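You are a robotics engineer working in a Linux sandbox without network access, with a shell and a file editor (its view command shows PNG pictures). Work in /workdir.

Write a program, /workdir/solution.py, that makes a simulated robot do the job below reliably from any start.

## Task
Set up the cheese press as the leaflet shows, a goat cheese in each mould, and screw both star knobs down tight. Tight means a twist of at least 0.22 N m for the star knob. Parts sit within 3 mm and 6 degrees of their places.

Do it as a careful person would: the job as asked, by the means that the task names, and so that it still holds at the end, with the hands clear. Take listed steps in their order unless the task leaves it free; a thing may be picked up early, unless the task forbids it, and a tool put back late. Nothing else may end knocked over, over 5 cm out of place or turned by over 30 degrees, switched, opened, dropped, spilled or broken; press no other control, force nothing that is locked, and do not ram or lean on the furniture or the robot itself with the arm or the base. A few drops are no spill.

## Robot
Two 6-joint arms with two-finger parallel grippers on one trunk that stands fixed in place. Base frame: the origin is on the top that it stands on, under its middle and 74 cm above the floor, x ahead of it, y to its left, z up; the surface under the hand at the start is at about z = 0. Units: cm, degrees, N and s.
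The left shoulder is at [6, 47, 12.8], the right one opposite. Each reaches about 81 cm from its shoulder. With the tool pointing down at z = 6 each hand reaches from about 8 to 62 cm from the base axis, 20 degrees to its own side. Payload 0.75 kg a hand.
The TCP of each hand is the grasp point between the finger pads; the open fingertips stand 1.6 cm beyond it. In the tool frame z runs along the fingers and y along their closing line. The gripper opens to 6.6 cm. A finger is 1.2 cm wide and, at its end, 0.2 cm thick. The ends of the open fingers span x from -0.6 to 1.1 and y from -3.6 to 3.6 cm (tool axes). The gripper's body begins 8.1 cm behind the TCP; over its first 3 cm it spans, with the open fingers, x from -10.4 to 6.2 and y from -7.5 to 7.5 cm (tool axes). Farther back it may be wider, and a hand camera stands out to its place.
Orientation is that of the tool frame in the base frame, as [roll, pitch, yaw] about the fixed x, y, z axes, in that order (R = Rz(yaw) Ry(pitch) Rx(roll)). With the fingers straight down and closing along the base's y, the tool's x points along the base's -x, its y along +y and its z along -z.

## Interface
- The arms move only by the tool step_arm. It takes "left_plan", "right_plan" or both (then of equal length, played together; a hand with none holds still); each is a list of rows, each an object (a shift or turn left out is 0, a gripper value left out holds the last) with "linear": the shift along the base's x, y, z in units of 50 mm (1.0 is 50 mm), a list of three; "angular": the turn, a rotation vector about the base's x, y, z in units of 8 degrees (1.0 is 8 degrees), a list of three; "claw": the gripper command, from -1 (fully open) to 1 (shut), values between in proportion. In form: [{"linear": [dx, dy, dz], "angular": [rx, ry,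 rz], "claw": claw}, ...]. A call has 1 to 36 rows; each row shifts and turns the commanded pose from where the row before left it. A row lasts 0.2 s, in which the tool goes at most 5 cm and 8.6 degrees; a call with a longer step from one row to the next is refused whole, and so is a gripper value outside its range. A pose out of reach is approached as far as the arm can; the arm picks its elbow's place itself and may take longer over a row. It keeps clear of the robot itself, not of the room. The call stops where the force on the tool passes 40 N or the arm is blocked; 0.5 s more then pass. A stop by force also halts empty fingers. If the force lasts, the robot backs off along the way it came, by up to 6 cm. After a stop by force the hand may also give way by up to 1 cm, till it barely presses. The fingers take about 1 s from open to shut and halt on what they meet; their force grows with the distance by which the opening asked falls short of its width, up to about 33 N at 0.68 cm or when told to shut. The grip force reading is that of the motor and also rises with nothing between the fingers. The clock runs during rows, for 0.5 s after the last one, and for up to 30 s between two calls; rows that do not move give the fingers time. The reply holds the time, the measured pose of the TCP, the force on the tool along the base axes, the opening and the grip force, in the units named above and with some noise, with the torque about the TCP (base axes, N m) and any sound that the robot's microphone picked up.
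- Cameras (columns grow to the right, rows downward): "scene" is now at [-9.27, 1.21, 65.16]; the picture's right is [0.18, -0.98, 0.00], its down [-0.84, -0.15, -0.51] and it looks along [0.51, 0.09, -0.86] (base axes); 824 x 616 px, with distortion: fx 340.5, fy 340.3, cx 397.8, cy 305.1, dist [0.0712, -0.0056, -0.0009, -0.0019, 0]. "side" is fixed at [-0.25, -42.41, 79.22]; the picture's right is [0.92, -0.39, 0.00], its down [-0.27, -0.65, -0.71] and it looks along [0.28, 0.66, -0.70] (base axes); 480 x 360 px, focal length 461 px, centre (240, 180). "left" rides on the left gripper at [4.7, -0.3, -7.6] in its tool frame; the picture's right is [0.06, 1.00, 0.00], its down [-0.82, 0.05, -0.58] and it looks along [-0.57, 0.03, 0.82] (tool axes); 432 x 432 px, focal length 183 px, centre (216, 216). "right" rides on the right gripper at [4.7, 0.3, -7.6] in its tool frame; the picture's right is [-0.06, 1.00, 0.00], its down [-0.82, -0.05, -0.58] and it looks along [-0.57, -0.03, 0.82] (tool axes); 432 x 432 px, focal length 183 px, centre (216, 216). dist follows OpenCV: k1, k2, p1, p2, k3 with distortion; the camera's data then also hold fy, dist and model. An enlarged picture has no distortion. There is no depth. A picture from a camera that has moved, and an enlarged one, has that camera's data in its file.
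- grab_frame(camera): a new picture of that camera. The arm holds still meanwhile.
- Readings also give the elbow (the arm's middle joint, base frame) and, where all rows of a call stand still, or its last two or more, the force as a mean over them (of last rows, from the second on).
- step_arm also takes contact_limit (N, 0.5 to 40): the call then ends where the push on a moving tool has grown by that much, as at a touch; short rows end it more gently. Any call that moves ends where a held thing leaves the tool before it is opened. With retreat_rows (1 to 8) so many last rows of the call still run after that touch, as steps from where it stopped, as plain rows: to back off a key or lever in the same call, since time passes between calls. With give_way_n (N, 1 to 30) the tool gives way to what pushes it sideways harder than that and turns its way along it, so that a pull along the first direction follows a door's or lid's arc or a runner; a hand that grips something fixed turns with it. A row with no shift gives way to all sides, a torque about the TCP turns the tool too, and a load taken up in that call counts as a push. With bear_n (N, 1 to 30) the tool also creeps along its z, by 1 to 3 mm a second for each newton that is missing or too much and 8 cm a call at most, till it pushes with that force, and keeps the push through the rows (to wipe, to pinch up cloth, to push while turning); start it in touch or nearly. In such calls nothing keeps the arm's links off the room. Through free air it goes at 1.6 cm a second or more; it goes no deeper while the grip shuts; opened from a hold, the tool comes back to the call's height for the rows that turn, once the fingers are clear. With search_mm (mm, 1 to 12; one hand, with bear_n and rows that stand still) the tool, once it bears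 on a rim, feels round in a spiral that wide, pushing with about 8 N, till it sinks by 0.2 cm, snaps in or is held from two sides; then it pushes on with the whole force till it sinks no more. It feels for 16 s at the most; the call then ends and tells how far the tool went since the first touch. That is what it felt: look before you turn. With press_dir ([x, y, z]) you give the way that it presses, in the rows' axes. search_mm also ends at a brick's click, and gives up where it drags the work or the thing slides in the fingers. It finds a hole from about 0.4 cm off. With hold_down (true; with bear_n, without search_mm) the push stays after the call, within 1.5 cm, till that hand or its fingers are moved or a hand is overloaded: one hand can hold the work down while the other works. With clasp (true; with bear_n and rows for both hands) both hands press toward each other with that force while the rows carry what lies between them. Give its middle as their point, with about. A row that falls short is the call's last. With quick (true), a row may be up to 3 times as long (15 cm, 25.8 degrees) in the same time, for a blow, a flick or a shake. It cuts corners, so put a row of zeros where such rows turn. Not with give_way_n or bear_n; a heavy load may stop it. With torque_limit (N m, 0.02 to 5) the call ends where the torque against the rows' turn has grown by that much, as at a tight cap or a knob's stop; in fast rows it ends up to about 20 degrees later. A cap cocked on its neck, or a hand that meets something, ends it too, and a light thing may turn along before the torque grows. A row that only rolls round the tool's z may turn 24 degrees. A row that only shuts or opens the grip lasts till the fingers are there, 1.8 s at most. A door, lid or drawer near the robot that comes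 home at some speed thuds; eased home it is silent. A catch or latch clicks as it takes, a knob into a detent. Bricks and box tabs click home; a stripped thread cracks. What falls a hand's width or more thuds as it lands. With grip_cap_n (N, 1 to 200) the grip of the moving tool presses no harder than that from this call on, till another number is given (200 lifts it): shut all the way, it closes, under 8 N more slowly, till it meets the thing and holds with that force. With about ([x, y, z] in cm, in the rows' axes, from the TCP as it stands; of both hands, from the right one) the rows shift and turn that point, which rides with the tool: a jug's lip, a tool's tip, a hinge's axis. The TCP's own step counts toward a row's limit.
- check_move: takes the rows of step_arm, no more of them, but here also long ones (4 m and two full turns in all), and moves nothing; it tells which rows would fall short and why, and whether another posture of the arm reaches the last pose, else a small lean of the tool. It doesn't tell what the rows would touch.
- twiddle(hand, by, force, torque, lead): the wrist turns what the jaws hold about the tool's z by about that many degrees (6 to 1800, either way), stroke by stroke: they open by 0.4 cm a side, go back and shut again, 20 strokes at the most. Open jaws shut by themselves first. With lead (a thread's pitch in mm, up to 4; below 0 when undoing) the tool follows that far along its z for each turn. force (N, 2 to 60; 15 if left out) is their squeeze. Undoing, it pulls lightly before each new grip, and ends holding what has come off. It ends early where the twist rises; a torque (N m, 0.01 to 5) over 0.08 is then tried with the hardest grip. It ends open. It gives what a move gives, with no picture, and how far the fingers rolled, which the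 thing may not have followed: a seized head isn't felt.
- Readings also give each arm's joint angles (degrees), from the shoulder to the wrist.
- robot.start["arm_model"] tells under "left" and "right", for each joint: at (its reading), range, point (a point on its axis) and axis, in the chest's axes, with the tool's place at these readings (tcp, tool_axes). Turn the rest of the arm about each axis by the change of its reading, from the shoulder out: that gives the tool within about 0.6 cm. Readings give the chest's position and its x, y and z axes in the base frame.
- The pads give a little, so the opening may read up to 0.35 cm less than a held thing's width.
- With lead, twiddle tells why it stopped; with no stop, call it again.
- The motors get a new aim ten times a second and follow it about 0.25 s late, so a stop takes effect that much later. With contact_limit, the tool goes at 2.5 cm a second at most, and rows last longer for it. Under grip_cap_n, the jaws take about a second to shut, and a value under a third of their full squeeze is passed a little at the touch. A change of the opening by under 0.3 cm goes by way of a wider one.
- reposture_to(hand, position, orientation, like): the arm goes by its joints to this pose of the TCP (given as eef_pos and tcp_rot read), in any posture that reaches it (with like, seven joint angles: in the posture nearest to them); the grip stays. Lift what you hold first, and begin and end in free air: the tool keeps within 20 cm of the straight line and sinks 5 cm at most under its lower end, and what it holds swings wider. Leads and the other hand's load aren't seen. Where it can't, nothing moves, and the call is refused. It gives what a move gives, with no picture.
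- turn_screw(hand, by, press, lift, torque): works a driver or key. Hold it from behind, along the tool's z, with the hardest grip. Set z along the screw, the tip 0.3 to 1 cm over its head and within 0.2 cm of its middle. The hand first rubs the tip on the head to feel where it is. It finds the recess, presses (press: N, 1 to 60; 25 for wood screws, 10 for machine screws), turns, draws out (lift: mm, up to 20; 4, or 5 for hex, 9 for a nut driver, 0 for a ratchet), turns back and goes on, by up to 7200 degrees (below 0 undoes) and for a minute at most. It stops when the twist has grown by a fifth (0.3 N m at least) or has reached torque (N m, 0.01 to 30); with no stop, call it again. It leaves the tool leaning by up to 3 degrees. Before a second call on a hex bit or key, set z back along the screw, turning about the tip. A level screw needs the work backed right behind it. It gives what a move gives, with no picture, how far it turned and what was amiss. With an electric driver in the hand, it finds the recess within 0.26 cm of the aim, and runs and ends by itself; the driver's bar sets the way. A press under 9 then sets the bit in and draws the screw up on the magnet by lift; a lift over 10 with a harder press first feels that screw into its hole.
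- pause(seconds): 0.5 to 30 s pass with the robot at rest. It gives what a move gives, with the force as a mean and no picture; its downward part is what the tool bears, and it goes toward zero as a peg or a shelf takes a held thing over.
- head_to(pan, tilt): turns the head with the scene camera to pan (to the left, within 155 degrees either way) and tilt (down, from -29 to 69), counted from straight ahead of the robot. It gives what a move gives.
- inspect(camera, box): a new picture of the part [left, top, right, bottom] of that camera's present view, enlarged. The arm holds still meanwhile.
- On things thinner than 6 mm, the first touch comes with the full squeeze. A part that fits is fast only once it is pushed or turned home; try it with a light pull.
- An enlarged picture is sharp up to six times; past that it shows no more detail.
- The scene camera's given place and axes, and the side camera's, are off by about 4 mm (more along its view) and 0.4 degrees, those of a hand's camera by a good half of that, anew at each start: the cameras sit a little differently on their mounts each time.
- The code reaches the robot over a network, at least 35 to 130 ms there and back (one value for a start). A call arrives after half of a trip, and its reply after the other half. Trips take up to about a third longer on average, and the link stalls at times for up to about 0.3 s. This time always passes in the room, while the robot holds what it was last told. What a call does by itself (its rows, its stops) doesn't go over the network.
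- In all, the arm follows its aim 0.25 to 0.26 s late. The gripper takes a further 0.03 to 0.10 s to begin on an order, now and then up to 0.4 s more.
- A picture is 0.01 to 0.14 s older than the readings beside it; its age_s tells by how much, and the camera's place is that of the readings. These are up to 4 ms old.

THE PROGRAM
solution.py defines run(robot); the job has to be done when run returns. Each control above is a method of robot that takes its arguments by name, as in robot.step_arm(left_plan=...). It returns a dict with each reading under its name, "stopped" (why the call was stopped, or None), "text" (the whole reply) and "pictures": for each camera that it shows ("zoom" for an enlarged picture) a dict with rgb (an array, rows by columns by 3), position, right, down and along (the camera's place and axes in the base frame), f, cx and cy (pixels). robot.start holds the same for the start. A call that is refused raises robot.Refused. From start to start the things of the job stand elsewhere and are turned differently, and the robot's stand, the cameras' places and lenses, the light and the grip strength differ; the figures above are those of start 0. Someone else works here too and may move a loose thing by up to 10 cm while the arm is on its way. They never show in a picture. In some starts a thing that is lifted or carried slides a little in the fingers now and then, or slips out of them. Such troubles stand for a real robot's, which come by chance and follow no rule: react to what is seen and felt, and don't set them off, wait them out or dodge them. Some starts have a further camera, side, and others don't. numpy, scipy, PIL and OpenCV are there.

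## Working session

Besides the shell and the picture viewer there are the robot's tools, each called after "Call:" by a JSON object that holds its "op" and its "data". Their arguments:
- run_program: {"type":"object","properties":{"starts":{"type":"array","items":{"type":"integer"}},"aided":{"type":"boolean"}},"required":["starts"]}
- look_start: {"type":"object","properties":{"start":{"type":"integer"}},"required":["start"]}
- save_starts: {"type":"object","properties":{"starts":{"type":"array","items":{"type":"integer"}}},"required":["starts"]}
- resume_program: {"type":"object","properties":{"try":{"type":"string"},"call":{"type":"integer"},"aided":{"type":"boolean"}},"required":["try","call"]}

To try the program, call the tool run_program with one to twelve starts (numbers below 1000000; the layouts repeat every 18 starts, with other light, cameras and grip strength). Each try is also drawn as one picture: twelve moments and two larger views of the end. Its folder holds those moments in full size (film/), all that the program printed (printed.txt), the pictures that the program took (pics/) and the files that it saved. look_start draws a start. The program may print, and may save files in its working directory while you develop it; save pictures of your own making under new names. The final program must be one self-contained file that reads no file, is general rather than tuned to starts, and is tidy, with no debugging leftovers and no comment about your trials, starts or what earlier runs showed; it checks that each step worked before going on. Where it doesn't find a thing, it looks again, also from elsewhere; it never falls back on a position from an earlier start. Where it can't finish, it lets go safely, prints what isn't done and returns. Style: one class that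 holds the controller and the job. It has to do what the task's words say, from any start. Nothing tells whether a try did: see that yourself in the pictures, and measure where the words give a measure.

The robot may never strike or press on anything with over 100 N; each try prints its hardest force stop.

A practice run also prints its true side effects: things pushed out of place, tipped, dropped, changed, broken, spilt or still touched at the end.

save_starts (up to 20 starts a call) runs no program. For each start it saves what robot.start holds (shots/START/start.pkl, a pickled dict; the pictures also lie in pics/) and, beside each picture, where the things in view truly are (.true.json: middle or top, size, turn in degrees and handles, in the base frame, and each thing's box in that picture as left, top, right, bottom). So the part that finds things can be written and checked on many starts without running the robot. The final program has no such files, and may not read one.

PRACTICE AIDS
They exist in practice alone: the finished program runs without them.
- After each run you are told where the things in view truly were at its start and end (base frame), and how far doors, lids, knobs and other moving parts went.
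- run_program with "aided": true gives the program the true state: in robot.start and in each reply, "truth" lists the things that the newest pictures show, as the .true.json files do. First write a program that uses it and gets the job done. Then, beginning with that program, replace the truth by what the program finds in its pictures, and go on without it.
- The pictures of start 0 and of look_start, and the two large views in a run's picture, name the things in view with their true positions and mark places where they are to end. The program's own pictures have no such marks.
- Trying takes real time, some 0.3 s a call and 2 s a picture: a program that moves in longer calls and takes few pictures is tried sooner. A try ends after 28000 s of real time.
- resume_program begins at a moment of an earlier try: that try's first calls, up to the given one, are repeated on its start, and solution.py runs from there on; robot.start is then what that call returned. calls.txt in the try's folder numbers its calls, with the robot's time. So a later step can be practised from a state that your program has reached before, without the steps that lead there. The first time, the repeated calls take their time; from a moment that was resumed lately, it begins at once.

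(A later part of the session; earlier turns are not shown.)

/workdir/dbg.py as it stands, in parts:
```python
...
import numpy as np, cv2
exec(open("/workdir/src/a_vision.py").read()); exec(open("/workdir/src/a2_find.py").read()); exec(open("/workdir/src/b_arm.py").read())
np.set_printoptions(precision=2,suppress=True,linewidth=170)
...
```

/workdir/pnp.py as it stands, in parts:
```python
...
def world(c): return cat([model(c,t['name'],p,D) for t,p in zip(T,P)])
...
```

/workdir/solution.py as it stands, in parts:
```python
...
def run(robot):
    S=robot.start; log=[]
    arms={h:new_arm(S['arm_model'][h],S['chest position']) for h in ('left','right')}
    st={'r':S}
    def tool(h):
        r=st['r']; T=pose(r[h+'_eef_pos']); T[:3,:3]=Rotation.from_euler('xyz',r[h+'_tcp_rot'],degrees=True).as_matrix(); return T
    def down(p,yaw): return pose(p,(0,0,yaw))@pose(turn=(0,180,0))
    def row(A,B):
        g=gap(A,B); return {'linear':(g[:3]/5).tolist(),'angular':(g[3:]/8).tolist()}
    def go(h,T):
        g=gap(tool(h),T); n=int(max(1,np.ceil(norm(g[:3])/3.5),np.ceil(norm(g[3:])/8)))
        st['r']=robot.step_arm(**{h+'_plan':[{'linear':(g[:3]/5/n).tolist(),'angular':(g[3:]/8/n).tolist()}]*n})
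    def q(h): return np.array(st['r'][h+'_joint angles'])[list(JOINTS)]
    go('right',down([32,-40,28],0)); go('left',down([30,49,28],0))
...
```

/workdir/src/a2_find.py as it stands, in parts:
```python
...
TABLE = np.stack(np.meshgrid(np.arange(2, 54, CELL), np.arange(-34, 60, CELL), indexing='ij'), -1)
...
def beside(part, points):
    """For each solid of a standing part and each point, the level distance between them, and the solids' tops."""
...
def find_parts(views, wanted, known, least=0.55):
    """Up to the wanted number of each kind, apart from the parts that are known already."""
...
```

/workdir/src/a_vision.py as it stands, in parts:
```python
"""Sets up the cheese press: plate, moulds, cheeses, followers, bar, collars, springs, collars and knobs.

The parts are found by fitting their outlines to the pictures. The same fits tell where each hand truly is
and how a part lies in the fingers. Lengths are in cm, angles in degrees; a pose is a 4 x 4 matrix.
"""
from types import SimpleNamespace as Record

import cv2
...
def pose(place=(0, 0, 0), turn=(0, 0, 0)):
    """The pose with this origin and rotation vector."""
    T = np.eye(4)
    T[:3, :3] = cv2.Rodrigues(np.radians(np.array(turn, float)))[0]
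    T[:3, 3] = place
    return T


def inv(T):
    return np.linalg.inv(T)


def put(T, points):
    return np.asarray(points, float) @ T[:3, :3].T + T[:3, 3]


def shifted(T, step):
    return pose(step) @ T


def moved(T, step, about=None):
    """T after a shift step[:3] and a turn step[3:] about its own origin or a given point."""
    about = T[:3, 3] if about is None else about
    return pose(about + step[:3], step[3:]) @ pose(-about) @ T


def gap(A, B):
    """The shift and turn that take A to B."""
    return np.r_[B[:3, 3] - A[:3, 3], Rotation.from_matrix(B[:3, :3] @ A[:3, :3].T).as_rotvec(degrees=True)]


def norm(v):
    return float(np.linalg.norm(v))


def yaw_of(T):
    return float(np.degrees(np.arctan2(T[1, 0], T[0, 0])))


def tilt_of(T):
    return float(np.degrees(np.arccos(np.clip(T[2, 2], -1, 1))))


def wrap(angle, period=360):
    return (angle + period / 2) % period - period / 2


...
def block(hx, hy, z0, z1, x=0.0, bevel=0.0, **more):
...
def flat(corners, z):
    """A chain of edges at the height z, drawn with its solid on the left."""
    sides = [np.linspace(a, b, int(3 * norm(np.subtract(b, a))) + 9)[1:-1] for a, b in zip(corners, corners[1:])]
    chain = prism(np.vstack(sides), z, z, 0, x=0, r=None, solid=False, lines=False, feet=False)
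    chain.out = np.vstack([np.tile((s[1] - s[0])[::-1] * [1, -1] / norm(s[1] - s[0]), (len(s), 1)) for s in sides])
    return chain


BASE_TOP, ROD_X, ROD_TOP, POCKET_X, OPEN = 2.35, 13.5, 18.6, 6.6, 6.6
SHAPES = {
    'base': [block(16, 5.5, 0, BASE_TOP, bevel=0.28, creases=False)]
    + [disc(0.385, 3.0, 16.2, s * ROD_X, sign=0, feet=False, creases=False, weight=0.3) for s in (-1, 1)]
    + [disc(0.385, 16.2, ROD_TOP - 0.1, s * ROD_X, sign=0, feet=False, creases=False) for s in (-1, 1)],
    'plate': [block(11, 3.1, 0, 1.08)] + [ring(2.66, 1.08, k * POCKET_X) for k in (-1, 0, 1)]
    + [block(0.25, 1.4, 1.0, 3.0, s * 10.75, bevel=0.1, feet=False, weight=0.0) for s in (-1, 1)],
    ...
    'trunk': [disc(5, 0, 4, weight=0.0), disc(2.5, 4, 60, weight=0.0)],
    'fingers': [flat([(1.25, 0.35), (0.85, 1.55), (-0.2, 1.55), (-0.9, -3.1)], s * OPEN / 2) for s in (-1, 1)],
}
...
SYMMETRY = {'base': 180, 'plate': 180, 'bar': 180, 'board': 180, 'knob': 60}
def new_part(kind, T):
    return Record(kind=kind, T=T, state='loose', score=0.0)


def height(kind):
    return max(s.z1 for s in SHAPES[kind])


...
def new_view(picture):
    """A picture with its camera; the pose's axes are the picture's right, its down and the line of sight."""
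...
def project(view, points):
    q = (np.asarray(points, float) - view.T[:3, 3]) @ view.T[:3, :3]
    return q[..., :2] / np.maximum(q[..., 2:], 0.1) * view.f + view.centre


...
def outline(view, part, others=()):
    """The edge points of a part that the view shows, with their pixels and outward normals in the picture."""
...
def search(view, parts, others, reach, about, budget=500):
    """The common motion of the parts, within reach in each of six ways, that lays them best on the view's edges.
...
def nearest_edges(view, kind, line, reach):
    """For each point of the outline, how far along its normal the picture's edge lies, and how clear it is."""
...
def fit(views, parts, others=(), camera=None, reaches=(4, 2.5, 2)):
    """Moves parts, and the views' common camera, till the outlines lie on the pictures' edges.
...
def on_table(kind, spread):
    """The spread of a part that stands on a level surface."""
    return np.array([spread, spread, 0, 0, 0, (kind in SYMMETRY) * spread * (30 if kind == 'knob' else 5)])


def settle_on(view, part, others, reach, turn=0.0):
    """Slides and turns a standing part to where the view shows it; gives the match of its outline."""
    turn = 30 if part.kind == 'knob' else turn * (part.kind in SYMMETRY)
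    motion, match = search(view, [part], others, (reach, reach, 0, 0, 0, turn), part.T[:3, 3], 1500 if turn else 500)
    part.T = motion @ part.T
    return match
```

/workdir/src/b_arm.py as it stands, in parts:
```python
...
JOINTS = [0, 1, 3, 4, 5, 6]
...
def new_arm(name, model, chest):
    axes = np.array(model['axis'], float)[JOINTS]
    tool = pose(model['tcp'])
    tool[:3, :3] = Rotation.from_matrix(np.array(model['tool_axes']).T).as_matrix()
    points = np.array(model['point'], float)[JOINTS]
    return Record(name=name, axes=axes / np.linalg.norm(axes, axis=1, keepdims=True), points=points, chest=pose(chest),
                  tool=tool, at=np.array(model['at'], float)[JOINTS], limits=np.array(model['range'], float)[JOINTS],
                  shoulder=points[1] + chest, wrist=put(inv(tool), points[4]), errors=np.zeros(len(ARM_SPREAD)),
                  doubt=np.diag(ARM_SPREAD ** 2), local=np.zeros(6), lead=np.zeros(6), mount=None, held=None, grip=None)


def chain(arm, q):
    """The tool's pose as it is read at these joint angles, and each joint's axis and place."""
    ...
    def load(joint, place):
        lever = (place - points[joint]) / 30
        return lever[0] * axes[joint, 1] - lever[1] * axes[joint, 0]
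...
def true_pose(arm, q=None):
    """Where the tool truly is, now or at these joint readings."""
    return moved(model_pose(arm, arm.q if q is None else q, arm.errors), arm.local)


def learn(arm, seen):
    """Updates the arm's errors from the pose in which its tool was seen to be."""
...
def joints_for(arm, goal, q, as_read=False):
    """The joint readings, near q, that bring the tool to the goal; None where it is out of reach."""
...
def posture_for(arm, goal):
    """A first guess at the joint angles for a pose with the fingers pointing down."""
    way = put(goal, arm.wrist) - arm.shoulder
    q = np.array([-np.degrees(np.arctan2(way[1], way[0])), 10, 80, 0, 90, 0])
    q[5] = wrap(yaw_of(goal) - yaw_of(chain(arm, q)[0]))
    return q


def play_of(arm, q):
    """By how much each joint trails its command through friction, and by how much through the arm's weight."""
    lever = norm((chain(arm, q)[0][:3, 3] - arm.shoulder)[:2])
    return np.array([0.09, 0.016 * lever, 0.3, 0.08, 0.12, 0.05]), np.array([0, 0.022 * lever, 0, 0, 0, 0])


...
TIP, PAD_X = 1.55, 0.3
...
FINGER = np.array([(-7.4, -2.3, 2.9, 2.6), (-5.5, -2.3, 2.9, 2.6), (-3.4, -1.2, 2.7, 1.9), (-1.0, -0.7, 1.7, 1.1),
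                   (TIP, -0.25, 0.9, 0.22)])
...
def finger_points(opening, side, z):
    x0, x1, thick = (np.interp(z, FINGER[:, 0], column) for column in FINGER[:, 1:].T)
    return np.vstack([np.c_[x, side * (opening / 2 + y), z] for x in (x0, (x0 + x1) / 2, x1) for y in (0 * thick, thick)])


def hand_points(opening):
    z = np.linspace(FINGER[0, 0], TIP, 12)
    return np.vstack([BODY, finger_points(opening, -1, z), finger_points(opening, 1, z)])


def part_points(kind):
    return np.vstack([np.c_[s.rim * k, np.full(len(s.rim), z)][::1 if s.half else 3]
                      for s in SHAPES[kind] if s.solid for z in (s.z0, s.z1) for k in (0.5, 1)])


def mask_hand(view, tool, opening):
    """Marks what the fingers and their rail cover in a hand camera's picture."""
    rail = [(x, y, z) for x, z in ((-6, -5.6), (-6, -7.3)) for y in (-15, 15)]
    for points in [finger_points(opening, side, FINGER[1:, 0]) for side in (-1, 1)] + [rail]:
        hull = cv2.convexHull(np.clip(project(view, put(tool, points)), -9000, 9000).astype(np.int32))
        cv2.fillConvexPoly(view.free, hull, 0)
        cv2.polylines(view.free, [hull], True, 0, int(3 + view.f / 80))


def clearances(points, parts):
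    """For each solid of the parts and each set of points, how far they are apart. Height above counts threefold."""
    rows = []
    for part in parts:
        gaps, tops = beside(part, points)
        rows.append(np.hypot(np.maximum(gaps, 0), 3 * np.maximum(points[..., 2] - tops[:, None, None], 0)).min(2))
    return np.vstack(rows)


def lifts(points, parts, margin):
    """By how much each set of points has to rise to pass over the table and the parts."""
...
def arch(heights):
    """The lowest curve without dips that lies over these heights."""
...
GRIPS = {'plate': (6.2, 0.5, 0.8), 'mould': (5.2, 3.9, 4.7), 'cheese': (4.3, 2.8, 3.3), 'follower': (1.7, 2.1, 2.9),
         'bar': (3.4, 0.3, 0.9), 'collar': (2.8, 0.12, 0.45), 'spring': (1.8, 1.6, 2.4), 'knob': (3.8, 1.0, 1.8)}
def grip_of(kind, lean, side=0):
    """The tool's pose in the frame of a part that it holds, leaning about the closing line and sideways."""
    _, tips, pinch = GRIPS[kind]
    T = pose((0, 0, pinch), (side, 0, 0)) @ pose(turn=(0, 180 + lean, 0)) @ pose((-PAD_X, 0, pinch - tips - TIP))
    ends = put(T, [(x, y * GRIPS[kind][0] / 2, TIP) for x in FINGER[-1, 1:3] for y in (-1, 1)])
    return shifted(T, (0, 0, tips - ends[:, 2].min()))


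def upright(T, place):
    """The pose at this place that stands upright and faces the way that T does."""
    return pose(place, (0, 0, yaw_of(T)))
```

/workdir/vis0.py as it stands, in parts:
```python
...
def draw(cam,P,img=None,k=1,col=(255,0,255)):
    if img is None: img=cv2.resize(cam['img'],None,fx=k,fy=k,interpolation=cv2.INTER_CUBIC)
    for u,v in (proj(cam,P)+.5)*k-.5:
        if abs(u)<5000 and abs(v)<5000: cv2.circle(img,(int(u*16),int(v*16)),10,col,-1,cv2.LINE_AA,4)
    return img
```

```bash
cd /workdir && python3 - <<'E'
s=open('src/a_vision.py').read()
s=s.replace("""    'fingers': [flat(""","""    'leaflet': [block(10, 60, 0, 2.5 * k + 2.5, 10 + 1.1 * k, weight=0.0) for k in range(14)],
    'fingers': [flat(""")
open('src/a_vision.py','w').write(s)
E
cat > src/c_job.py <<'E'


# ---------------------------------------------------------------- the job

PARK = {'left': (30, 49, 28), 'right': (32, -40, 28)}
OVERVIEWS = {'left': [(28, 26, 25), (24, 36, 24), (34, 22, 24)], 'right': [(27, -10, 25), (22, -16, 25), (32, -16, 24)]}
WANTED = dict(base=1, plate=1, bar=1, board=1, mould=3, cheese=3, follower=3, spring=2, knob=2, collar=4)
SQUEEZE = dict(plate=25, mould=14, cheese=3.5, follower=20, bar=33, collar=20, spring=14, knob=20)
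THREAD, TIGHT = 1.25, 0.3


class Mishap(Exception):
    """A step didn't go as planned."""


def new_slot(kind, on, x, z, mouth, drop=0.1):
    """A place for a part: at x and z on another one. It is entered at the height mouth, and let go at drop."""
    return Record(kind=kind, on=on, T=pose((x, 0, z)), mouth=mouth, drop=drop, part=None)


def new_slots():
    """The leaflet's steps in their order."""
    base = new_slot('base', None, 0, 0, 0)
    plate = new_slot('plate', base, 0, BASE_TOP, 0.45)
    moulds = [new_slot('mould', plate, k * POCKET_X, 0.5, 0.6) for k in (1, 0, -1)]
    slots = [base, plate] + moulds
    slots += [new_slot('cheese', mould, 0, 0.3, 5.3, 2.65) for mould in moulds]
    slots += [new_slot('follower', mould, 0, 4.1, 1.5, 0.2) for mould in moulds]
    z = BASE_TOP + 0.5 + 4.1 + 4.0
    for kind, thickness in (('bar', 1.6), ('collar', 0.8), ('spring', 3.6), ('collar', 0.8), ('knob', 0)):
        slots += [new_slot(kind, base, k * ROD_X, z, ROD_TOP - z) for k in ((0,) if kind == 'bar' else (1, -1))]
        z += thickness
    return slots


def seat_of(slot):
    return slot.T if slot.on is None else upright(slot.on.part.T, slot.on.part.T[:3, 3]) @ slot.T


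def gape_for(kind):
    return min(GRIPS[kind][0] + 1.4, OPEN)


def rise_for(kind):
    """How far above its grip the hand is when the fingertips are just clear of the part."""
    return SHAPES[kind][0].z1 + 0.7 - GRIPS[kind][1] if kind == 'plate' else height(kind) + 0.7 - GRIPS[kind][1]


def facing_down(place, yaw):
    return pose(place, (0, 0, yaw)) @ pose(turn=(0, 180, 0))


class CheesePress:
    """Moves the arms, keeps track of the parts and builds the press."""

    def __init__(self, robot):
        self.robot = robot
        self.arms = [new_arm(name, robot.start['arm_model'][name], robot.start['chest position']) for name in PARK]
        self.slots = new_slots()
        self.parts = []
        self.fixtures = [new_part('turret', pose((*arm.shoulder[:2], 0))) for arm in self.arms] + [new_part('trunk', pose())]
        self.head_error = np.eye(4)
        self.note(robot.start)

    # ------------------------------------------------------------ moving

    def note(self, reply):
        """Takes over the readings of a reply."""
        for arm in self.arms:
            tool = pose(reply[arm.name + '_eef_pos'])
            tool[:3, :3] = Rotation.from_euler('xyz', reply[arm.name + '_tcp_rot'], degrees=True).as_matrix()
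            rough = np.array(reply[arm.name + '_joint angles'])[JOINTS]
            fine = joints_for(arm, tool, rough, as_read=True)
            arm.q = rough if fine is None else fine
            arm.opening = reply[arm.name + '_opening']
            if arm.held:
                arm.held.T = true_pose(arm) @ inv(arm.grip)
        return reply

    def step(self, arm, rows, **options):
        reply = self.note(self.robot.step_arm(**{arm.name + '_plan': rows}, **options))
        if reply['stopped']:
            arm.lead = np.zeros(6)
            raise Mishap(f'the {arm.name} arm was stopped: {reply["stopped"]}')
        return reply

    def play(self, arm, path, touching=False):
        """Leads the arm through these joint readings; the commands run ahead by the joints' friction and sag."""
        half, sag = play_of(arm, arm.q)
        q, lead = arm.q, arm.lead
        last, rows = chain(arm, q + lead + sag)[0], []
        for target in path:
            half, sag = play_of(arm, target)
            q, lead = target, np.clip(np.clip(lead, -half, half) + (target - q) * half / 0.04, -half, half)
            aim = chain(arm, q + lead + sag)[0]
            way = gap(last, aim)
            n = int(max(norm(way[:3]) / 3.5, norm(way[3:]) / 8)) + 1
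            rows += [{'linear': (way[:3] / 5 / n).tolist(), 'angular': (way[3:] / 8 / n).tolist()}] * n
            last = aim
        for k in range(0, len(rows), 36):
            self.step(arm, rows[k:k + 36])
        arm.lead = q + lead - arm.q
        if not touching:
            arm.lead = np.clip(arm.lead, -half, half)

    def line(self, arm, goal):
        """The joint readings along the straight way to a pose."""
        start, path = true_pose(arm), [arm.q]
        way = gap(start, goal)
        n = int(max(norm(way[:3]) / 1.2, norm(way[3:]) / 6)) + 1
        for k in range(1, n + 1):
            path.append(joints_for(arm, moved(start, way * k / n), path[-1]))
            if path[-1] is None:
                raise Mishap(f'the {arm.name} arm is at the end of its reach')
        return path[1:]

    def steer(self, arm, goal, within=0.15):
        """Goes straight to a pose, and corrects till the fingertips and what they hold are that near their places."""
        points = np.array([(0, y * arm.opening / 2, TIP) for y in (-1, 1)])
        if arm.held:
            points = put(inv(arm.grip), np.c_[SHAPES[arm.held.kind][0].rim, 0 * SHAPES[arm.held.kind][0].rim[:, 0]])
        for k in range(8):
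            miss = np.linalg.norm((put(goal, points) - put(true_pose(arm), points)) * (1, 1, 0.5), axis=1).max()
            if miss < within * (1 + 0.1 * k):
                break
            self.play(arm, self.line(arm, goal))
        self.log('    steer', k, 'miss %.2f' % miss)  # DBG

    def lower(self, arm, goal, pace):
        """Lowers the hand in short steps to a pose. It gives the height that is left where something holds it up."""
        left = true_pose(arm)[2, 3] - goal[2, 3]
        for z in np.linspace(left, 0, int(abs(left) / pace) + 2)[1:]:
            self.play(arm, self.line(arm, shifted(goal, (0, 0, z))), touching=True)
            left = true_pose(arm)[2, 3] - goal[2, 3]
            self.log('      lower %.2f' % z, gap(shifted(goal, (0, 0, z)), true_pose(arm)))  # DBG
            if left - z > 0.2:
                break
        return left

    def rise(self, arm, by):
        self.play(arm, self.line(arm, shifted(true_pose(arm), (0, 0, by))))

    def obstacles(self, *but):
        held = [arm.held for arm in self.arms]
        return [p for p in self.parts + self.fixtures if not any(p is q for q in held + list(but))]

    def route(self, arm, start, end):
        """Joint readings that lead from start to end over all that lies between; None if the arm can't rise so far."""
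        bulk = hand_points(arm.opening)
        if arm.held:
            bulk = np.vstack([bulk, put(inv(arm.grip), part_points(arm.held.kind))])
        postures = np.linspace(start, end, int((np.abs(end - start) / (3, 3, 3, 6, 6, 7)).max()) + 3)
        tools = [true_pose(arm, q) for q in postures]
        need = np.pad(lifts(np.array([put(T, bulk) for T in tools]), self.obstacles(), 1.5), 1)
        heights = arch(np.max([need[:-2], need[1:-1], need[2:]], 0))
        up, down = (np.linspace(0, h, int(h / 1.5) + 2)[1:] if h else [] for h in heights[[0, -1]])
        stops = [(0, h) for h in up] + list(enumerate(heights)) + [(-1, heights[-1] - h) for h in [0, *down]]
        path = []
        for k, h in stops:
            path.append(joints_for(arm, shifted(tools[k], (0, 0, h)), postures[k]) if h else postures[k])
            if path[-1] is None:
                return None
        return path

    def travel(self, arm, goal):
        """Takes the hand through free air to a pose."""
        end = joints_for(arm, goal, posture_for(arm, goal))
        if end is None:
            raise Mishap(f'the {arm.name} arm is at the end of its reach')
        path = self.route(arm, arm.q, end)
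        ends = [(true_pose(arm), arm.q), (goal, end)]
        for far, angle, (T, q) in itertools.product((7, 14), range(0, 360, 45), ends):
            if path:
                break
            via = joints_for(arm, shifted(T, put(pose(turn=(0, 0, angle)), (far, 0, 0))), q)
            legs = via is not None and (self.route(arm, arm.q, via), self.route(arm, via, end))
            path = legs and all(legs) and legs[0] + legs[1]
            self.log('    via', far, angle, bool(path))  # DBG
        if not path:
            raise Mishap(f'no way is free for the {arm.name} arm')
        self.play(arm, path)

    def park(self, arm):
        if norm(true_pose(arm)[:3, 3] - PARK[arm.name]) > 4:
            self.travel(arm, facing_down(PARK[arm.name], 0))

    def set_gape(self, arm, opening):
        self.step(arm, [{'claw': 1 - 2 * opening / OPEN}])

    # ------------------------------------------------------------ seeing

    def picture(self, camera, middle, size):
        box = [round(float(m + side * s / 2)) for side in (-1, 1) for m, s in zip(middle, size)]
        return new_view(self.robot.inspect(camera=camera, box=box)['pictures']['zoom'])

    def scene_views(self, aims, zoom):
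        whole = new_view(self.robot.grab_frame(camera='scene')['pictures']['scene'])
        size = np.array(whole.free.shape[::-1])
        half = size / zoom / 2
        views = [self.picture('scene', np.clip(project(whole, aim), half, size - half), 2 * half) for aim in aims]
        for view in views:
            view.T = self.head_error @ view.T
        return views

    def missing(self):
        return {kind: n - sum(p.kind == kind for p in self.parts) for kind, n in WANTED.items()}

    def survey(self):
        """Finds all the parts with the head's camera."""
        for arm in self.arms:
            self.park(arm)
        self.note(self.robot.head_to(pan=12, tilt=56))
        views = self.scene_views([(28, 31, 3), (28, -3, 3)], 3)
        before = views[0].T
        if not self.parts:
            self.parts = find_parts(views, WANTED, [], 0.45)
        spreads = [(p, on_table(p.kind, 0.5 if p.state == 'loose' else 0.01)) for p in self.parts]
        fit(views, spreads, self.parts, camera=[0, 0, 0.6, 0.4, 0.4, 0], reaches=(7, 5, 4, 3, 2))
        self.parts = [p for p in self.parts if p.state != 'loose' or p.score > 0.6]
        self.parts += find_parts(views, self.missing(), self.parts)
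        spreads = [(p, on_table(p.kind, 0.5 if p.state == 'loose' else 0.01)) for p in self.parts]
        fit(views, spreads, self.parts, camera=[0, 0, 0.3, 0.2, 0.2, 0], reaches=(3, 2))
        self.head_error = views[0].T @ inv(before) @ self.head_error
        self.log('survey', {k: n for k, n in self.missing().items() if n}, [(p.kind, p.T[:2, 3], round(p.score, 2)) for p in self.parts])  # DBG
        self.draw(views, self.parts)  # DBG

    def hand_views(self, arm, aim=None):
        """The hand camera's whole picture and an enlarged part around the aim, with the tool's frame as their world."""
        views = [self.picture(arm.name, (216, 216), (432, 432))]
        if arm.mount is None:
            arm.mount = inv(chain(arm, arm.q)[0]) @ views[0].T
        views[0].T = arm.mount
        if aim is not None:
            middle = np.clip(project(views[0], put(inv(true_pose(arm)), aim)), 80, 352)
            views.append(self.picture(arm.name, middle, (160, 160)))
            views[1].T = arm.mount
        return views

    def calibrate(self, arm):
        """Learns from the open fingers where the camera sits, and from the parts below where the hand is."""
        self.set_gape(arm, OPEN)
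        for place in OVERVIEWS[arm.name]:
            self.travel(arm, facing_down(place, -40 if arm.name == 'left' else 50))
            view, = self.hand_views(arm)
            fingers = new_part('fingers', pose(turn=(90, 0, 0)))
            view.T = inv(search(view, [fingers], [], (0.8, 0.6, 0.8, 0, 0, 0), np.zeros(3), 3000)[0]) @ view.T
            fit([view], [(fingers, np.zeros(6))], camera=[0.2, 0.2, 0.2, 0, 0, 0])
            self.log('mount', arm.name, gap(arm.mount, view.T), round(fingers.score, 2))  # DBG
            if fingers.score > 0.6:
                arm.mount = view.T
                self.look(arm)
                arm.calibrated = True
                return
        raise Mishap(f'the {arm.name} camera does not show the fingers clearly')

    def look_in_hand(self, arm, views):
        """Corrects the held part's place in the fingers, and marks what it covers in the views."""
        part = new_part(arm.held.kind, inv(arm.grip))
        part.T = search(views[0], [part], [part], (0.7, 0, 0.7, 0, 8, 0), np.array([PAD_X, 0, 1]), 1500)[0] @ part.T
        fit(views, [(part, np.array([0.2, 0.05, 0.2, 0.7, 3, 0.5]))], [part])
        self.log('    in hand', gap(inv(arm.grip), part.T), round(part.score, 2), round(part.shown))  # DBG
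        self.draw(views, [part])  # DBG
        if part.score > 0.5:
            arm.grip = inv(part.T)
        for view in views:
            mask_part(view, new_part(part.kind, inv(arm.grip)))

    def place_camera(self, views, expected, marks, wide):
        """Fits the views' camera to the parts that they show; gives the share of the outlines that was found."""
        view = views[0]
        view.T = expected
        reach = (0, 0, 0, 8, 8, 8) if wide else (0.9, 0.9, 0.6, 0, 0, 0)
        view.T = inv(search(view, marks, marks, reach, view.T[:3, 3], 4000 if wide else 800)[0]) @ view.T
        fixed = [(p, np.zeros(6)) for p in marks]
        if wide:
            fit([view], fixed, marks, camera=[1, 1, 1, 2, 2, 2], reaches=(7, 5, 4))
        fit([view], fixed, marks, camera=[0.4, 0.4, 0.4, 0.7, 0.7, 0.7], reaches=(5, 4, 3))
        for other in views:
            other.T = view.T
        return sum(p.score * p.shown for p in marks) / max(sum(p.shown for p in marks), 60)

    def look(self, arm, focus=None, aim=None):
        """Looks with the hand's camera: corrects the hand's pose, the held part's and those of the parts near by."""
        views = self.hand_views(arm, aim)
        for view in views:
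            mask_hand(view, arm.opening)
        if arm.held:
            self.look_in_hand(arm, views)
        tool = true_pose(arm)
        views[0].T = tool @ arm.mount
        marks = [p for p in self.parts if p is not arm.held and len(outline(views[0], p).P) > 5]
        trials = []
        for wide in (False, True)[not arm.calibrated:]:
            trials.append((self.place_camera(views, tool @ arm.mount, marks, wide), views[0].T))
            if trials[-1][0] > 0.5:
                break
        quality, camera = max(trials, key=lambda trial: trial[0])
        for view in views:
            view.T = camera
        before = [p.T for p in marks]
        if focus and focus.state == 'loose':
            settle_on(views[0], focus, marks, 1.0, 4)
        spreads = {'loose': 0.12, 'set': 0.03, 'anchor': 0}
        fit(views, [(p, on_table(p.kind, 0.3 if p is focus else spreads[p.state])) for p in marks], marks,
            camera=[0.2, 0.2, 0.2, 0.4, 0.4, 0.4], reaches=(4, 3, 2))
        seen = views[0].T @ inv(arm.mount)
        self.log('   look', arm.name, gap(tool, seen), [round(t[0], 2) for t in trials], ' '.join('%s%s:%.2f' % ('*' * (p is focus), p.kind[:3], p.score) for p in marks if p.shown > 10), *[gap(T, p.T)[[0, 1, 5]] for p, T in zip(marks, before) if p is focus])  # DBG
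        self.draw(views, marks)  # DBG
        for part, T in zip(marks, before):
            if quality < 0.3 or part.score < 0.5 or (part is not focus and norm((T - tool)[:2, 3]) > 15):
                part.T = T
        if quality < 0.3:
            raise Mishap(f'the {arm.name} camera does not show the parts as expected')
        learn(arm, seen)
        if arm.held:
            arm.held.T = seen @ inv(arm.grip)

    # ------------------------------------------------------------ choosing a grip

    def stance(self, arm, kind, T, grip, rises, but=None):
        """The cost and the pose of the best way to face a part at T with this grip; the hand must also reach above it."""
        facings = [T @ pose(turn=(0, 0, a)) for a in range(0, 360, SYMMETRY.get(kind, 15))]
        tools = [F @ grip for F in facings]
        stretch = np.array([norm(put(tool, arm.wrist) + (0, 0, rises[-1]) - arm.shoulder) for tool in tools])
        roll = np.array([posture_for(arm, tool)[5] for tool in tools])
        costs = (np.maximum(stretch - 52, 0) / 4) ** 2 + (roll / 110) ** 4 + 99 * (stretch > 60)
        if costs.min() < 99:
            hand = hand_points(gape_for(kind))
            near = [p for p in self.obstacles(but) if beside(p, T[:3, 3])[0].min() < 22]
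            room = clearances(np.array([put(tool, hand) for tool in tools]), near)
            costs += (np.maximum(2 - room, 0) ** 2).sum(0) + 99 * (room.min(0) < 0.28)
        for k in np.argsort(costs):
            goals = [shifted(tools[k], (0, 0, z)) for z in rises]
            if costs[k] < 99 and all(joints_for(arm, goal, posture_for(arm, goal)) is not None for goal in goals):
                return costs[k], facings[k]
        return np.inf, None

    def choose(self, parts, slot, arms):
        """The easiest way to bring one of the parts to the slot: cost, arm, part, its facing and the grip."""
        leans = {'knob': (0,) if slot.on else (0, 10, 20), 'bar': (0, 8, 16, 24)}.get(slot.kind, (0, 10, 20, 30, -15))
        ways = [(np.inf,)]
        for arm, lean, side in itertools.product(arms, leans, (0, -8, 8) if slot.kind == 'bar' else (0,)):
            grip = grip_of(slot.kind, -lean, side)
            cost = self.stance(arm, slot.kind, seat_of(slot), grip, (slot.drop, slot.mouth + 3.5))[0]
            cost += (lean / 15) ** 2 + (side / 10) ** 2
            for part in parts:
                if cost < min(way[0] for way in ways):
                    more, facing = self.stance(arm, part.kind, part.T, grip, (0, rise_for(part.kind) + 3), part)
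                    ways.append((cost + more, arm, part, facing, grip))
        return min(ways, key=lambda way: way[0])

    def free_spot(self, kind):
        """A slot on the bare table that both arms reach."""
        spots = np.dstack([TABLE[::2, ::2], np.zeros(TABLE[::2, ::2].shape[:2])]).reshape(-1, 3)
        room = np.min([beside(p, spots)[0].min(0) for p in self.obstacles()], 0)
        far = np.max([np.linalg.norm((spots - arm.shoulder)[:, :2], axis=1) for arm in self.arms], 0)
        slot = new_slot(kind, None, 0, 0, 0, 0.03)
        slot.T = pose(spots[np.argmax(np.minimum(room, 6) - 0.3 * np.maximum(far, 53))])
        return slot

    # ------------------------------------------------------------ handling

    def pick(self, arm, part, grip):
        kind, rise = part.kind, rise_for(part.kind)
        self.travel(arm, shifted(part.T @ grip, (0, 0, rise + 3)))
        self.set_gape(arm, gape_for(kind))
        for z, aim in ((rise + 3, None), (rise, part.T[:3, 3] + (0, 0, height(kind) / 2))):
            self.steer(arm, shifted(part.T @ grip, (0, 0, z)), 0.5 if aim is None else 0.15)
            self.look(arm, part, aim)
            if part.score < 0.5:
                raise Mishap(f'the {kind} is not where it was')
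        self.steer(arm, shifted(part.T @ grip, (0, 0, rise)), 0.07)
        if self.lower(arm, part.T @ grip, 0.6) > 0.25:
            raise Mishap(f'the fingers did not get down beside the {kind}')
        self.steer(arm, part.T @ grip, 0.1)
        off = put(inv(part.T @ grip), true_pose(arm)[:3, 3])
        reply = self.step(arm, [{'claw': 1}] + [{}] * 3, grip_cap_n=SQUEEZE[kind])
        self.log('  gripped', kind, arm.opening, reply[arm.name + '_finger_force'], off)  # DBG
        if not -0.6 < arm.opening - GRIPS[kind][0] < 0.25:
            raise Mishap(f'the fingers did not close on the {kind}')
        arm.held, arm.grip = part, grip @ pose(off * (1, 0, 1))
        self.rise(arm, 2.5)
        self.look(arm, aim=part.T[:3, 3] + (0, 0, height(kind) / 2))

    def put_down(self, arm, slot):
        """Brings the held part over the slot and lowers it in."""
        kind = slot.kind
        facing = self.stance(arm, kind, seat_of(slot), arm.grip, (slot.drop, slot.mouth + 3.5))[1]
        if facing is None:
            raise Mishap(f'there is no room to set the {kind} down')
        turn = inv(seat_of(slot)) @ facing

        def hand_at(z, miss=(0, 0, 0)):
            return seat_of(slot) @ turn @ pose((*miss[:2], z), (0, 0, miss[2])) @ arm.grip
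        self.travel(arm, hand_at(slot.mouth + 3.5))
        self.look(arm)
        depth = max(slot.mouth - (0.3 if kind == 'knob' else 0.7), slot.drop)
        for k, miss in enumerate([(0, 0, 0), (0, 0, 0), (0.12, 0, 0), (-0.12, 0, 0), (0, 0.1, 0), (0, -0.1, 0)]):
            if k < 2:
                self.steer(arm, hand_at(slot.mouth + 3.2), 0.12)
                self.look(arm, aim=put(seat_of(slot), (0, 0, slot.mouth + 1.5)))
            self.steer(arm, hand_at(slot.mouth + 0.35, miss), 0.05)
            left = self.lower(arm, hand_at(depth, miss), 0.25)
            self.log('  entered' if left < 0.2 else '  BLOCKED', kind, k, 'left %.2f' % left)  # DBG
            if left < 0.2:
                break
        else:
            raise Mishap(f'the {kind} did not go into its place')
        if kind != 'knob' and depth > slot.drop:
            left = self.lower(arm, hand_at(slot.drop, miss), 0.5)
            self.log('  seated', kind, 'left %.2f' % left)  # DBG
            if left > 0.35:
                raise Mishap(f'the {kind} is stuck on its way down')

    def release(self, arm):
        part = arm.held
        self.play(arm, [arm.q])
        self.set_gape(arm, gape_for(part.kind))
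        arm.held = None
        return part

    def carry(self, way, slot):
        _, arm, part, part.T, grip = way
        self.log('carry', part.kind, part.T[:2, 3], arm.name, 'cost %.1f' % way[0], 'yaw %.0f' % yaw_of(part.T), 'tilt %.0f' % (180 - tilt_of(grip)))  # DBG
        for other in self.arms:
            if other is not arm:
                self.park(other)
        if not arm.calibrated:
            self.calibrate(arm)
        self.pick(arm, part, grip)
        self.checkpoint('held')  # DBG
        self.put_down(arm, slot)
        self.release(arm)
        part.T = upright(part.T, seat_of(slot)[:3, 3])
        part.state = 'set' if slot.on else 'loose'
        self.rise(arm, rise_for(part.kind) + slot.mouth * (slot.mouth > 1) + 1)
        self.look(arm, part, part.T[:3, 3] + (0, 0, height(part.kind)))
        slot.part = part

    def fill(self, slot):
        parts = [p for p in self.parts if p.kind == slot.kind and p.state == 'loose']
        way = self.choose(parts, slot, self.arms)
        if way[0] > 25:
            spot = self.free_spot(slot.kind)
            self.carry(self.choose(parts, spot, self.arms), spot)
            way = self.choose([spot.part], slot, self.arms)
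        self.carry(way, slot)

    def work(self):
        if not self.parts:  # DBG
            self.survey()
            base, = (p for p in self.parts if p.kind == 'base')
            base.T = upright(pose(turn=(0, 0, wrap(yaw_of(base.T) + 90, 180) - 90)), base.T[:3, 3])
            base.state, self.slots[0].part = 'anchor', base
            edge = max(put(p.T, part_points(p.kind))[:, 0].max() for p in self.parts)
            self.fixtures.append(new_part('leaflet', pose((edge + 1.5, 0, 0))))
        for slot in self.slots:
            if not slot.part and slot.kind != 'knob':
                self.checkpoint(slot.kind)  # DBG
                self.fill(slot)


def run(robot):
    CheesePress(robot).work()
E
python3 - <<'E'
s=open('/workdir/src/a_vision.py').read()
s=s.replace('"""\nfrom types','"""\nimport itertools\nfrom types')
open('/workdir/src/a_vision.py','w').write(s)
s=open('/workdir/src/b_arm.py').read()
s=s.replace("mount=None, held=None, grip=None)","mount=None, calibrated=False,\n                  held=None, grip=None)")
a=s.index('def mask_hand'); b=s.index('def clearances')
s=s[:a]+'''def cover(view, points):
    """Marks what lies between these points as hidden."""
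    hull = cv2.convexHull(np.clip(project(view, points), -9000, 9000).astype(np.int32))
    cv2.fillConvexPoly(view.free, hull, 0)
    cv2.polylines(view.free, [hull], True, 0, int(3 + view.f / 80))


def mask_hand(view, opening):
    """Marks what the fingers and their rail cover in a view whose world is the tool's frame."""
    for side in (-1, 1):
        cover(view, finger_points(opening, side, FINGER[1:, 0]))
    cover(view, [(-6, y, z) for z in (-5.6, -7.3) for y in (-15, 15)])


def mask_part(view, part):
    for s in SHAPES[part.kind]:
        points = put(part.T, np.vstack([np.c_[s.rim, np.full(len(s.rim), z)] for z in (s.z0, s.z1)]))
        cover(view, points[(points - view.T[:3, 3]) @ view.T[:3, 2] > 1])


'''+s[b:]
open('/workdir/src/b_arm.py','w').write(s)
E
cat > src/z_dev.py <<'E'


# ---- development only
import pickle, glob, os, traceback, time
np.set_printoptions(precision=2, suppress=True, linewidth=200)


class Counter:
    def __init__(self, robot):
        self._r, self.n, self.last, self.start, self.Refused = robot, 0, robot.start, robot.start, robot.Refused
        self.truth = {}

    def __getattr__(self, name):
        f = getattr(self._r, name)

        def call(**kw):
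            self.n += 1
            r = f(**kw)
            if 'clock' in r:
                self.last = r
            if name in ('twiddle',) or r.get('stopped') or 'ound' in r.get('text', ''):
                print('     <%d %s: %s>' % (self.n, name, ' | '.join(l for l in r['text'].split('\n') if not l.startswith(('left_', 'right_', 'chest', 'head')))))
            if r.get('truth'):
                self.truth = r['truth']
            return r
        return call


def _log(self, *a):
    print('%4d %4.0f' % (self.robot.n, self.robot.last['clock']), *a, flush=True)


def _draw(self, views, parts):
    os.makedirs('ov', exist_ok=True)
    ims = []
    for view in views:
        im = np.clip((view.rgb / 255) ** 0.8 * 255, 0, 255).astype(np.uint8)
        im[view.free == 0] = im[view.free == 0] * 0.75
        for p in parts:
            l = outline(view, p, parts)
            if len(l.P):
                off, cl = nearest_edges(view, p.kind, l, 2)
                for (u, v), o, c in zip(l.uv, off, cl):
                    cv2.circle(im, (int(u * 16), int(v * 16)), 10, (0, 255, 0) if c > 0 and abs(o) < .9 else (255, 0, 255), -1, cv2.LINE_AA, 4)
        ims.append(im)
    k = 0
    while os.path.exists('ov/%04d_%d.jpg' % (self.robot.n, k)):
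        k += 1
    cv2.imwrite('ov/%04d_%d.jpg' % (self.robot.n, k), np.hstack(ims)[..., ::-1], [1, 90])
    pickle.dump(dict(views=[dict(T=v.T, f=v.f, centre=v.centre) for v in views], parts=[(p.kind, p.T, p.state) for p in parts], clock=self.robot.last['clock'], truth=self.robot.truth,
                     arms=[dict(vars(a)) for a in self.arms]), open('ov/%04d_%d.pkl' % (self.robot.n, k), 'wb'))


def _key(r):
    return '%.1f_%.2f_%.2f' % (r['clock'], r['left_eef_pos'][0], r['right_eef_pos'][0])


def _checkpoint(self, tag):
    if tag == 'held':
        return
    self.note(self.robot.pause(seconds=0.5))
    os.makedirs('ck', exist_ok=True)
    pickle.dump((self.robot.n, self.robot.last['clock'], self.robot.last['left_eef_pos'] + self.robot.last['right_eef_pos'], {k: v for k, v in vars(self).items() if k != 'robot'}), open('ck/%04d.pkl' % self.robot.n, 'wb'))
    self.log('======== checkpoint', tag)
    if tag == STOP_AT:
        raise SystemExit


CheesePress.log, CheesePress.draw, CheesePress.checkpoint = _log, _draw, _checkpoint


def run(robot):
    robot = Counter(robot)
    job = CheesePress(robot)
    try:
        if robot.start['clock'] > 0:
            here = np.array(robot.start['left_eef_pos'] + robot.start['right_eef_pos'])
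            cks = [pickle.load(open(f, 'rb')) for f in sorted(glob.glob('/workdir/runs/*/ck/*.pkl'))]
            n, _, _, state = min(cks, key=lambda c: abs(c[1] - robot.start['clock']) * .1 + np.abs(here - c[2]).sum())
            vars(job).update(state)
            robot.n = n
            for old, new in zip(job.slots, new_slots()):
                old.T, old.mouth, old.drop = new.T, new.mouth, new.drop
            job.note(robot.start)
        job.work()
    except SystemExit:
        pass
    except Exception:
        print(traceback.format_exc())
    print('END', robot.n, robot.last['clock'], '\n' * 1500)
E
cat > build.py <<'E'
import sys
src=''.join(open('/workdir/src/'+f).read() for f in ('a_vision.py','a2_find.py','b_arm.py','c_job.py'))
if sys.argv[1:2]==['final']:
    src=''.join(l for l in src.splitlines(True) if '# DBG' not in l)
else:
    src+=open('/workdir/src/z_dev.py').read()+'\nSTOP_AT = %r\n'%(sys.argv[1] if sys.argv[1:] else None)
open('/workdir/solution.py','w').write(src); compile(src,'solution.py','exec')
E
python3 build.py && cat > t19.py <<'E'
import pickle,time,sys
exec(open('solution.py').read())
F=pickle.load(open('t12.pkl','rb'))
for s in (3,4,8,9,13,17):
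    st=pickle.load(open(f'shots/{s}/start.pkl','rb'))
    J=CheesePress(Record(start=st)); J.log=lambda *a: print(*a); J.parts=F[s]
    base,=(p for p in J.parts if p.kind=='base'); base.T=upright(pose(turn=(0,0,wrap(yaw_of(base.T)+90,180)-90)),base.T[:3,3]); base.state,J.slots[0].part='anchor',base
    edge=max(put(p.T,part_points(p.kind))[:,0].max() for p in J.parts); J.fixtures.append(new_part('leaflet',pose((edge+1.5,0,0))))
    print('start',s)
    for slot in J.slots[1:]:
        t=time.time(); parts=[p for p in J.parts if p.kind==slot.kind and p.state=='loose']
        way=J.choose(parts,slot,J.arms); txt=''
        if way[0]>25:
            spot=J.free_spot(slot.kind); w=J.choose(parts,spot,J.arms); txt='(%.0f) ferry %.1f %s %s'%(way[0],w[0],w[1].name,spot.T[:2,3]); w[2].T=spot.T; way=J.choose([w[2]],slot,J.arms)
        if len(way)==1: print('  NONE',slot.kind); way=(0,J.arms[0],parts[0],parts[0].T,np.eye(4))
        c,arm,part,f,grip=way
        print('  %-8s %5.1f %-5s'%(slot.kind,c,arm.name),part.T[:2,3],'yaw %.0f'%yaw_of(f),(grip[:3,2]).round(2),txt,'%.1fs'%(time.time()-t))
        part.T=seat_of(slot); part.state='set'; slot.part=part
E
python3 t19.py
```

```text
start 3
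  plate      0.8 left  [33.81  0.53] yaw -87 [ 0.17  0.   -0.98]  0.1s
  mould      0.4 left  [36.71 26.28] yaw -30 [ 0.17  0.   -0.98]  0.6s
  mould      0.0 left  [26.63 27.21] yaw -30 [ 0.  0. -1.]  0.5s
  mould      0.0 left  [18.63 26.28] yaw -30 [ 0.  0. -1.]  0.3s
  NONE cheese
  cheese     0.0 left  [28.96 36.25] yaw 0 [0. 0. 1.] (inf) ferry 0.4 left [28.5 -1. ] 0.8s
  NONE cheese
  cheese     0.0 left  [28.5 -1. ] yaw 0 [0. 0. 1.] (inf) ferry 0.0 left [7.  8.5] 0.9s
  NONE cheese
  cheese     0.0 left  [28.5 -1. ] yaw 0 [0. 0. 1.] (inf) ferry 0.4 left [28.5 -1. ] 0.8s
  follower   0.5 left  [30.41 47.46] yaw 0 [ 0.17  0.   -0.98]  0.4s
  follower   0.0 left  [39.93 49.25] yaw 0 [ 0.  0. -1.]  0.4s
  follower   0.0 left  [20.33 45.51] yaw 15 [ 0.  0. -1.]  0.3sTraceback (most recent call last):
  File "/workdir/t19.py", line 14, in <module>
    spot=J.free_spot(slot.kind); w=J.choose(parts,spot,J.arms); txt='(%.0f) ferry %.1f %s %s'%(way[0],w[0],w[1].name,spot.T[:2,3]); w[2].T=spot.T; way=J.choose([w[2]],slot,J.arms)
                                                                                                           ~^^^
IndexError: tuple index out of range
```

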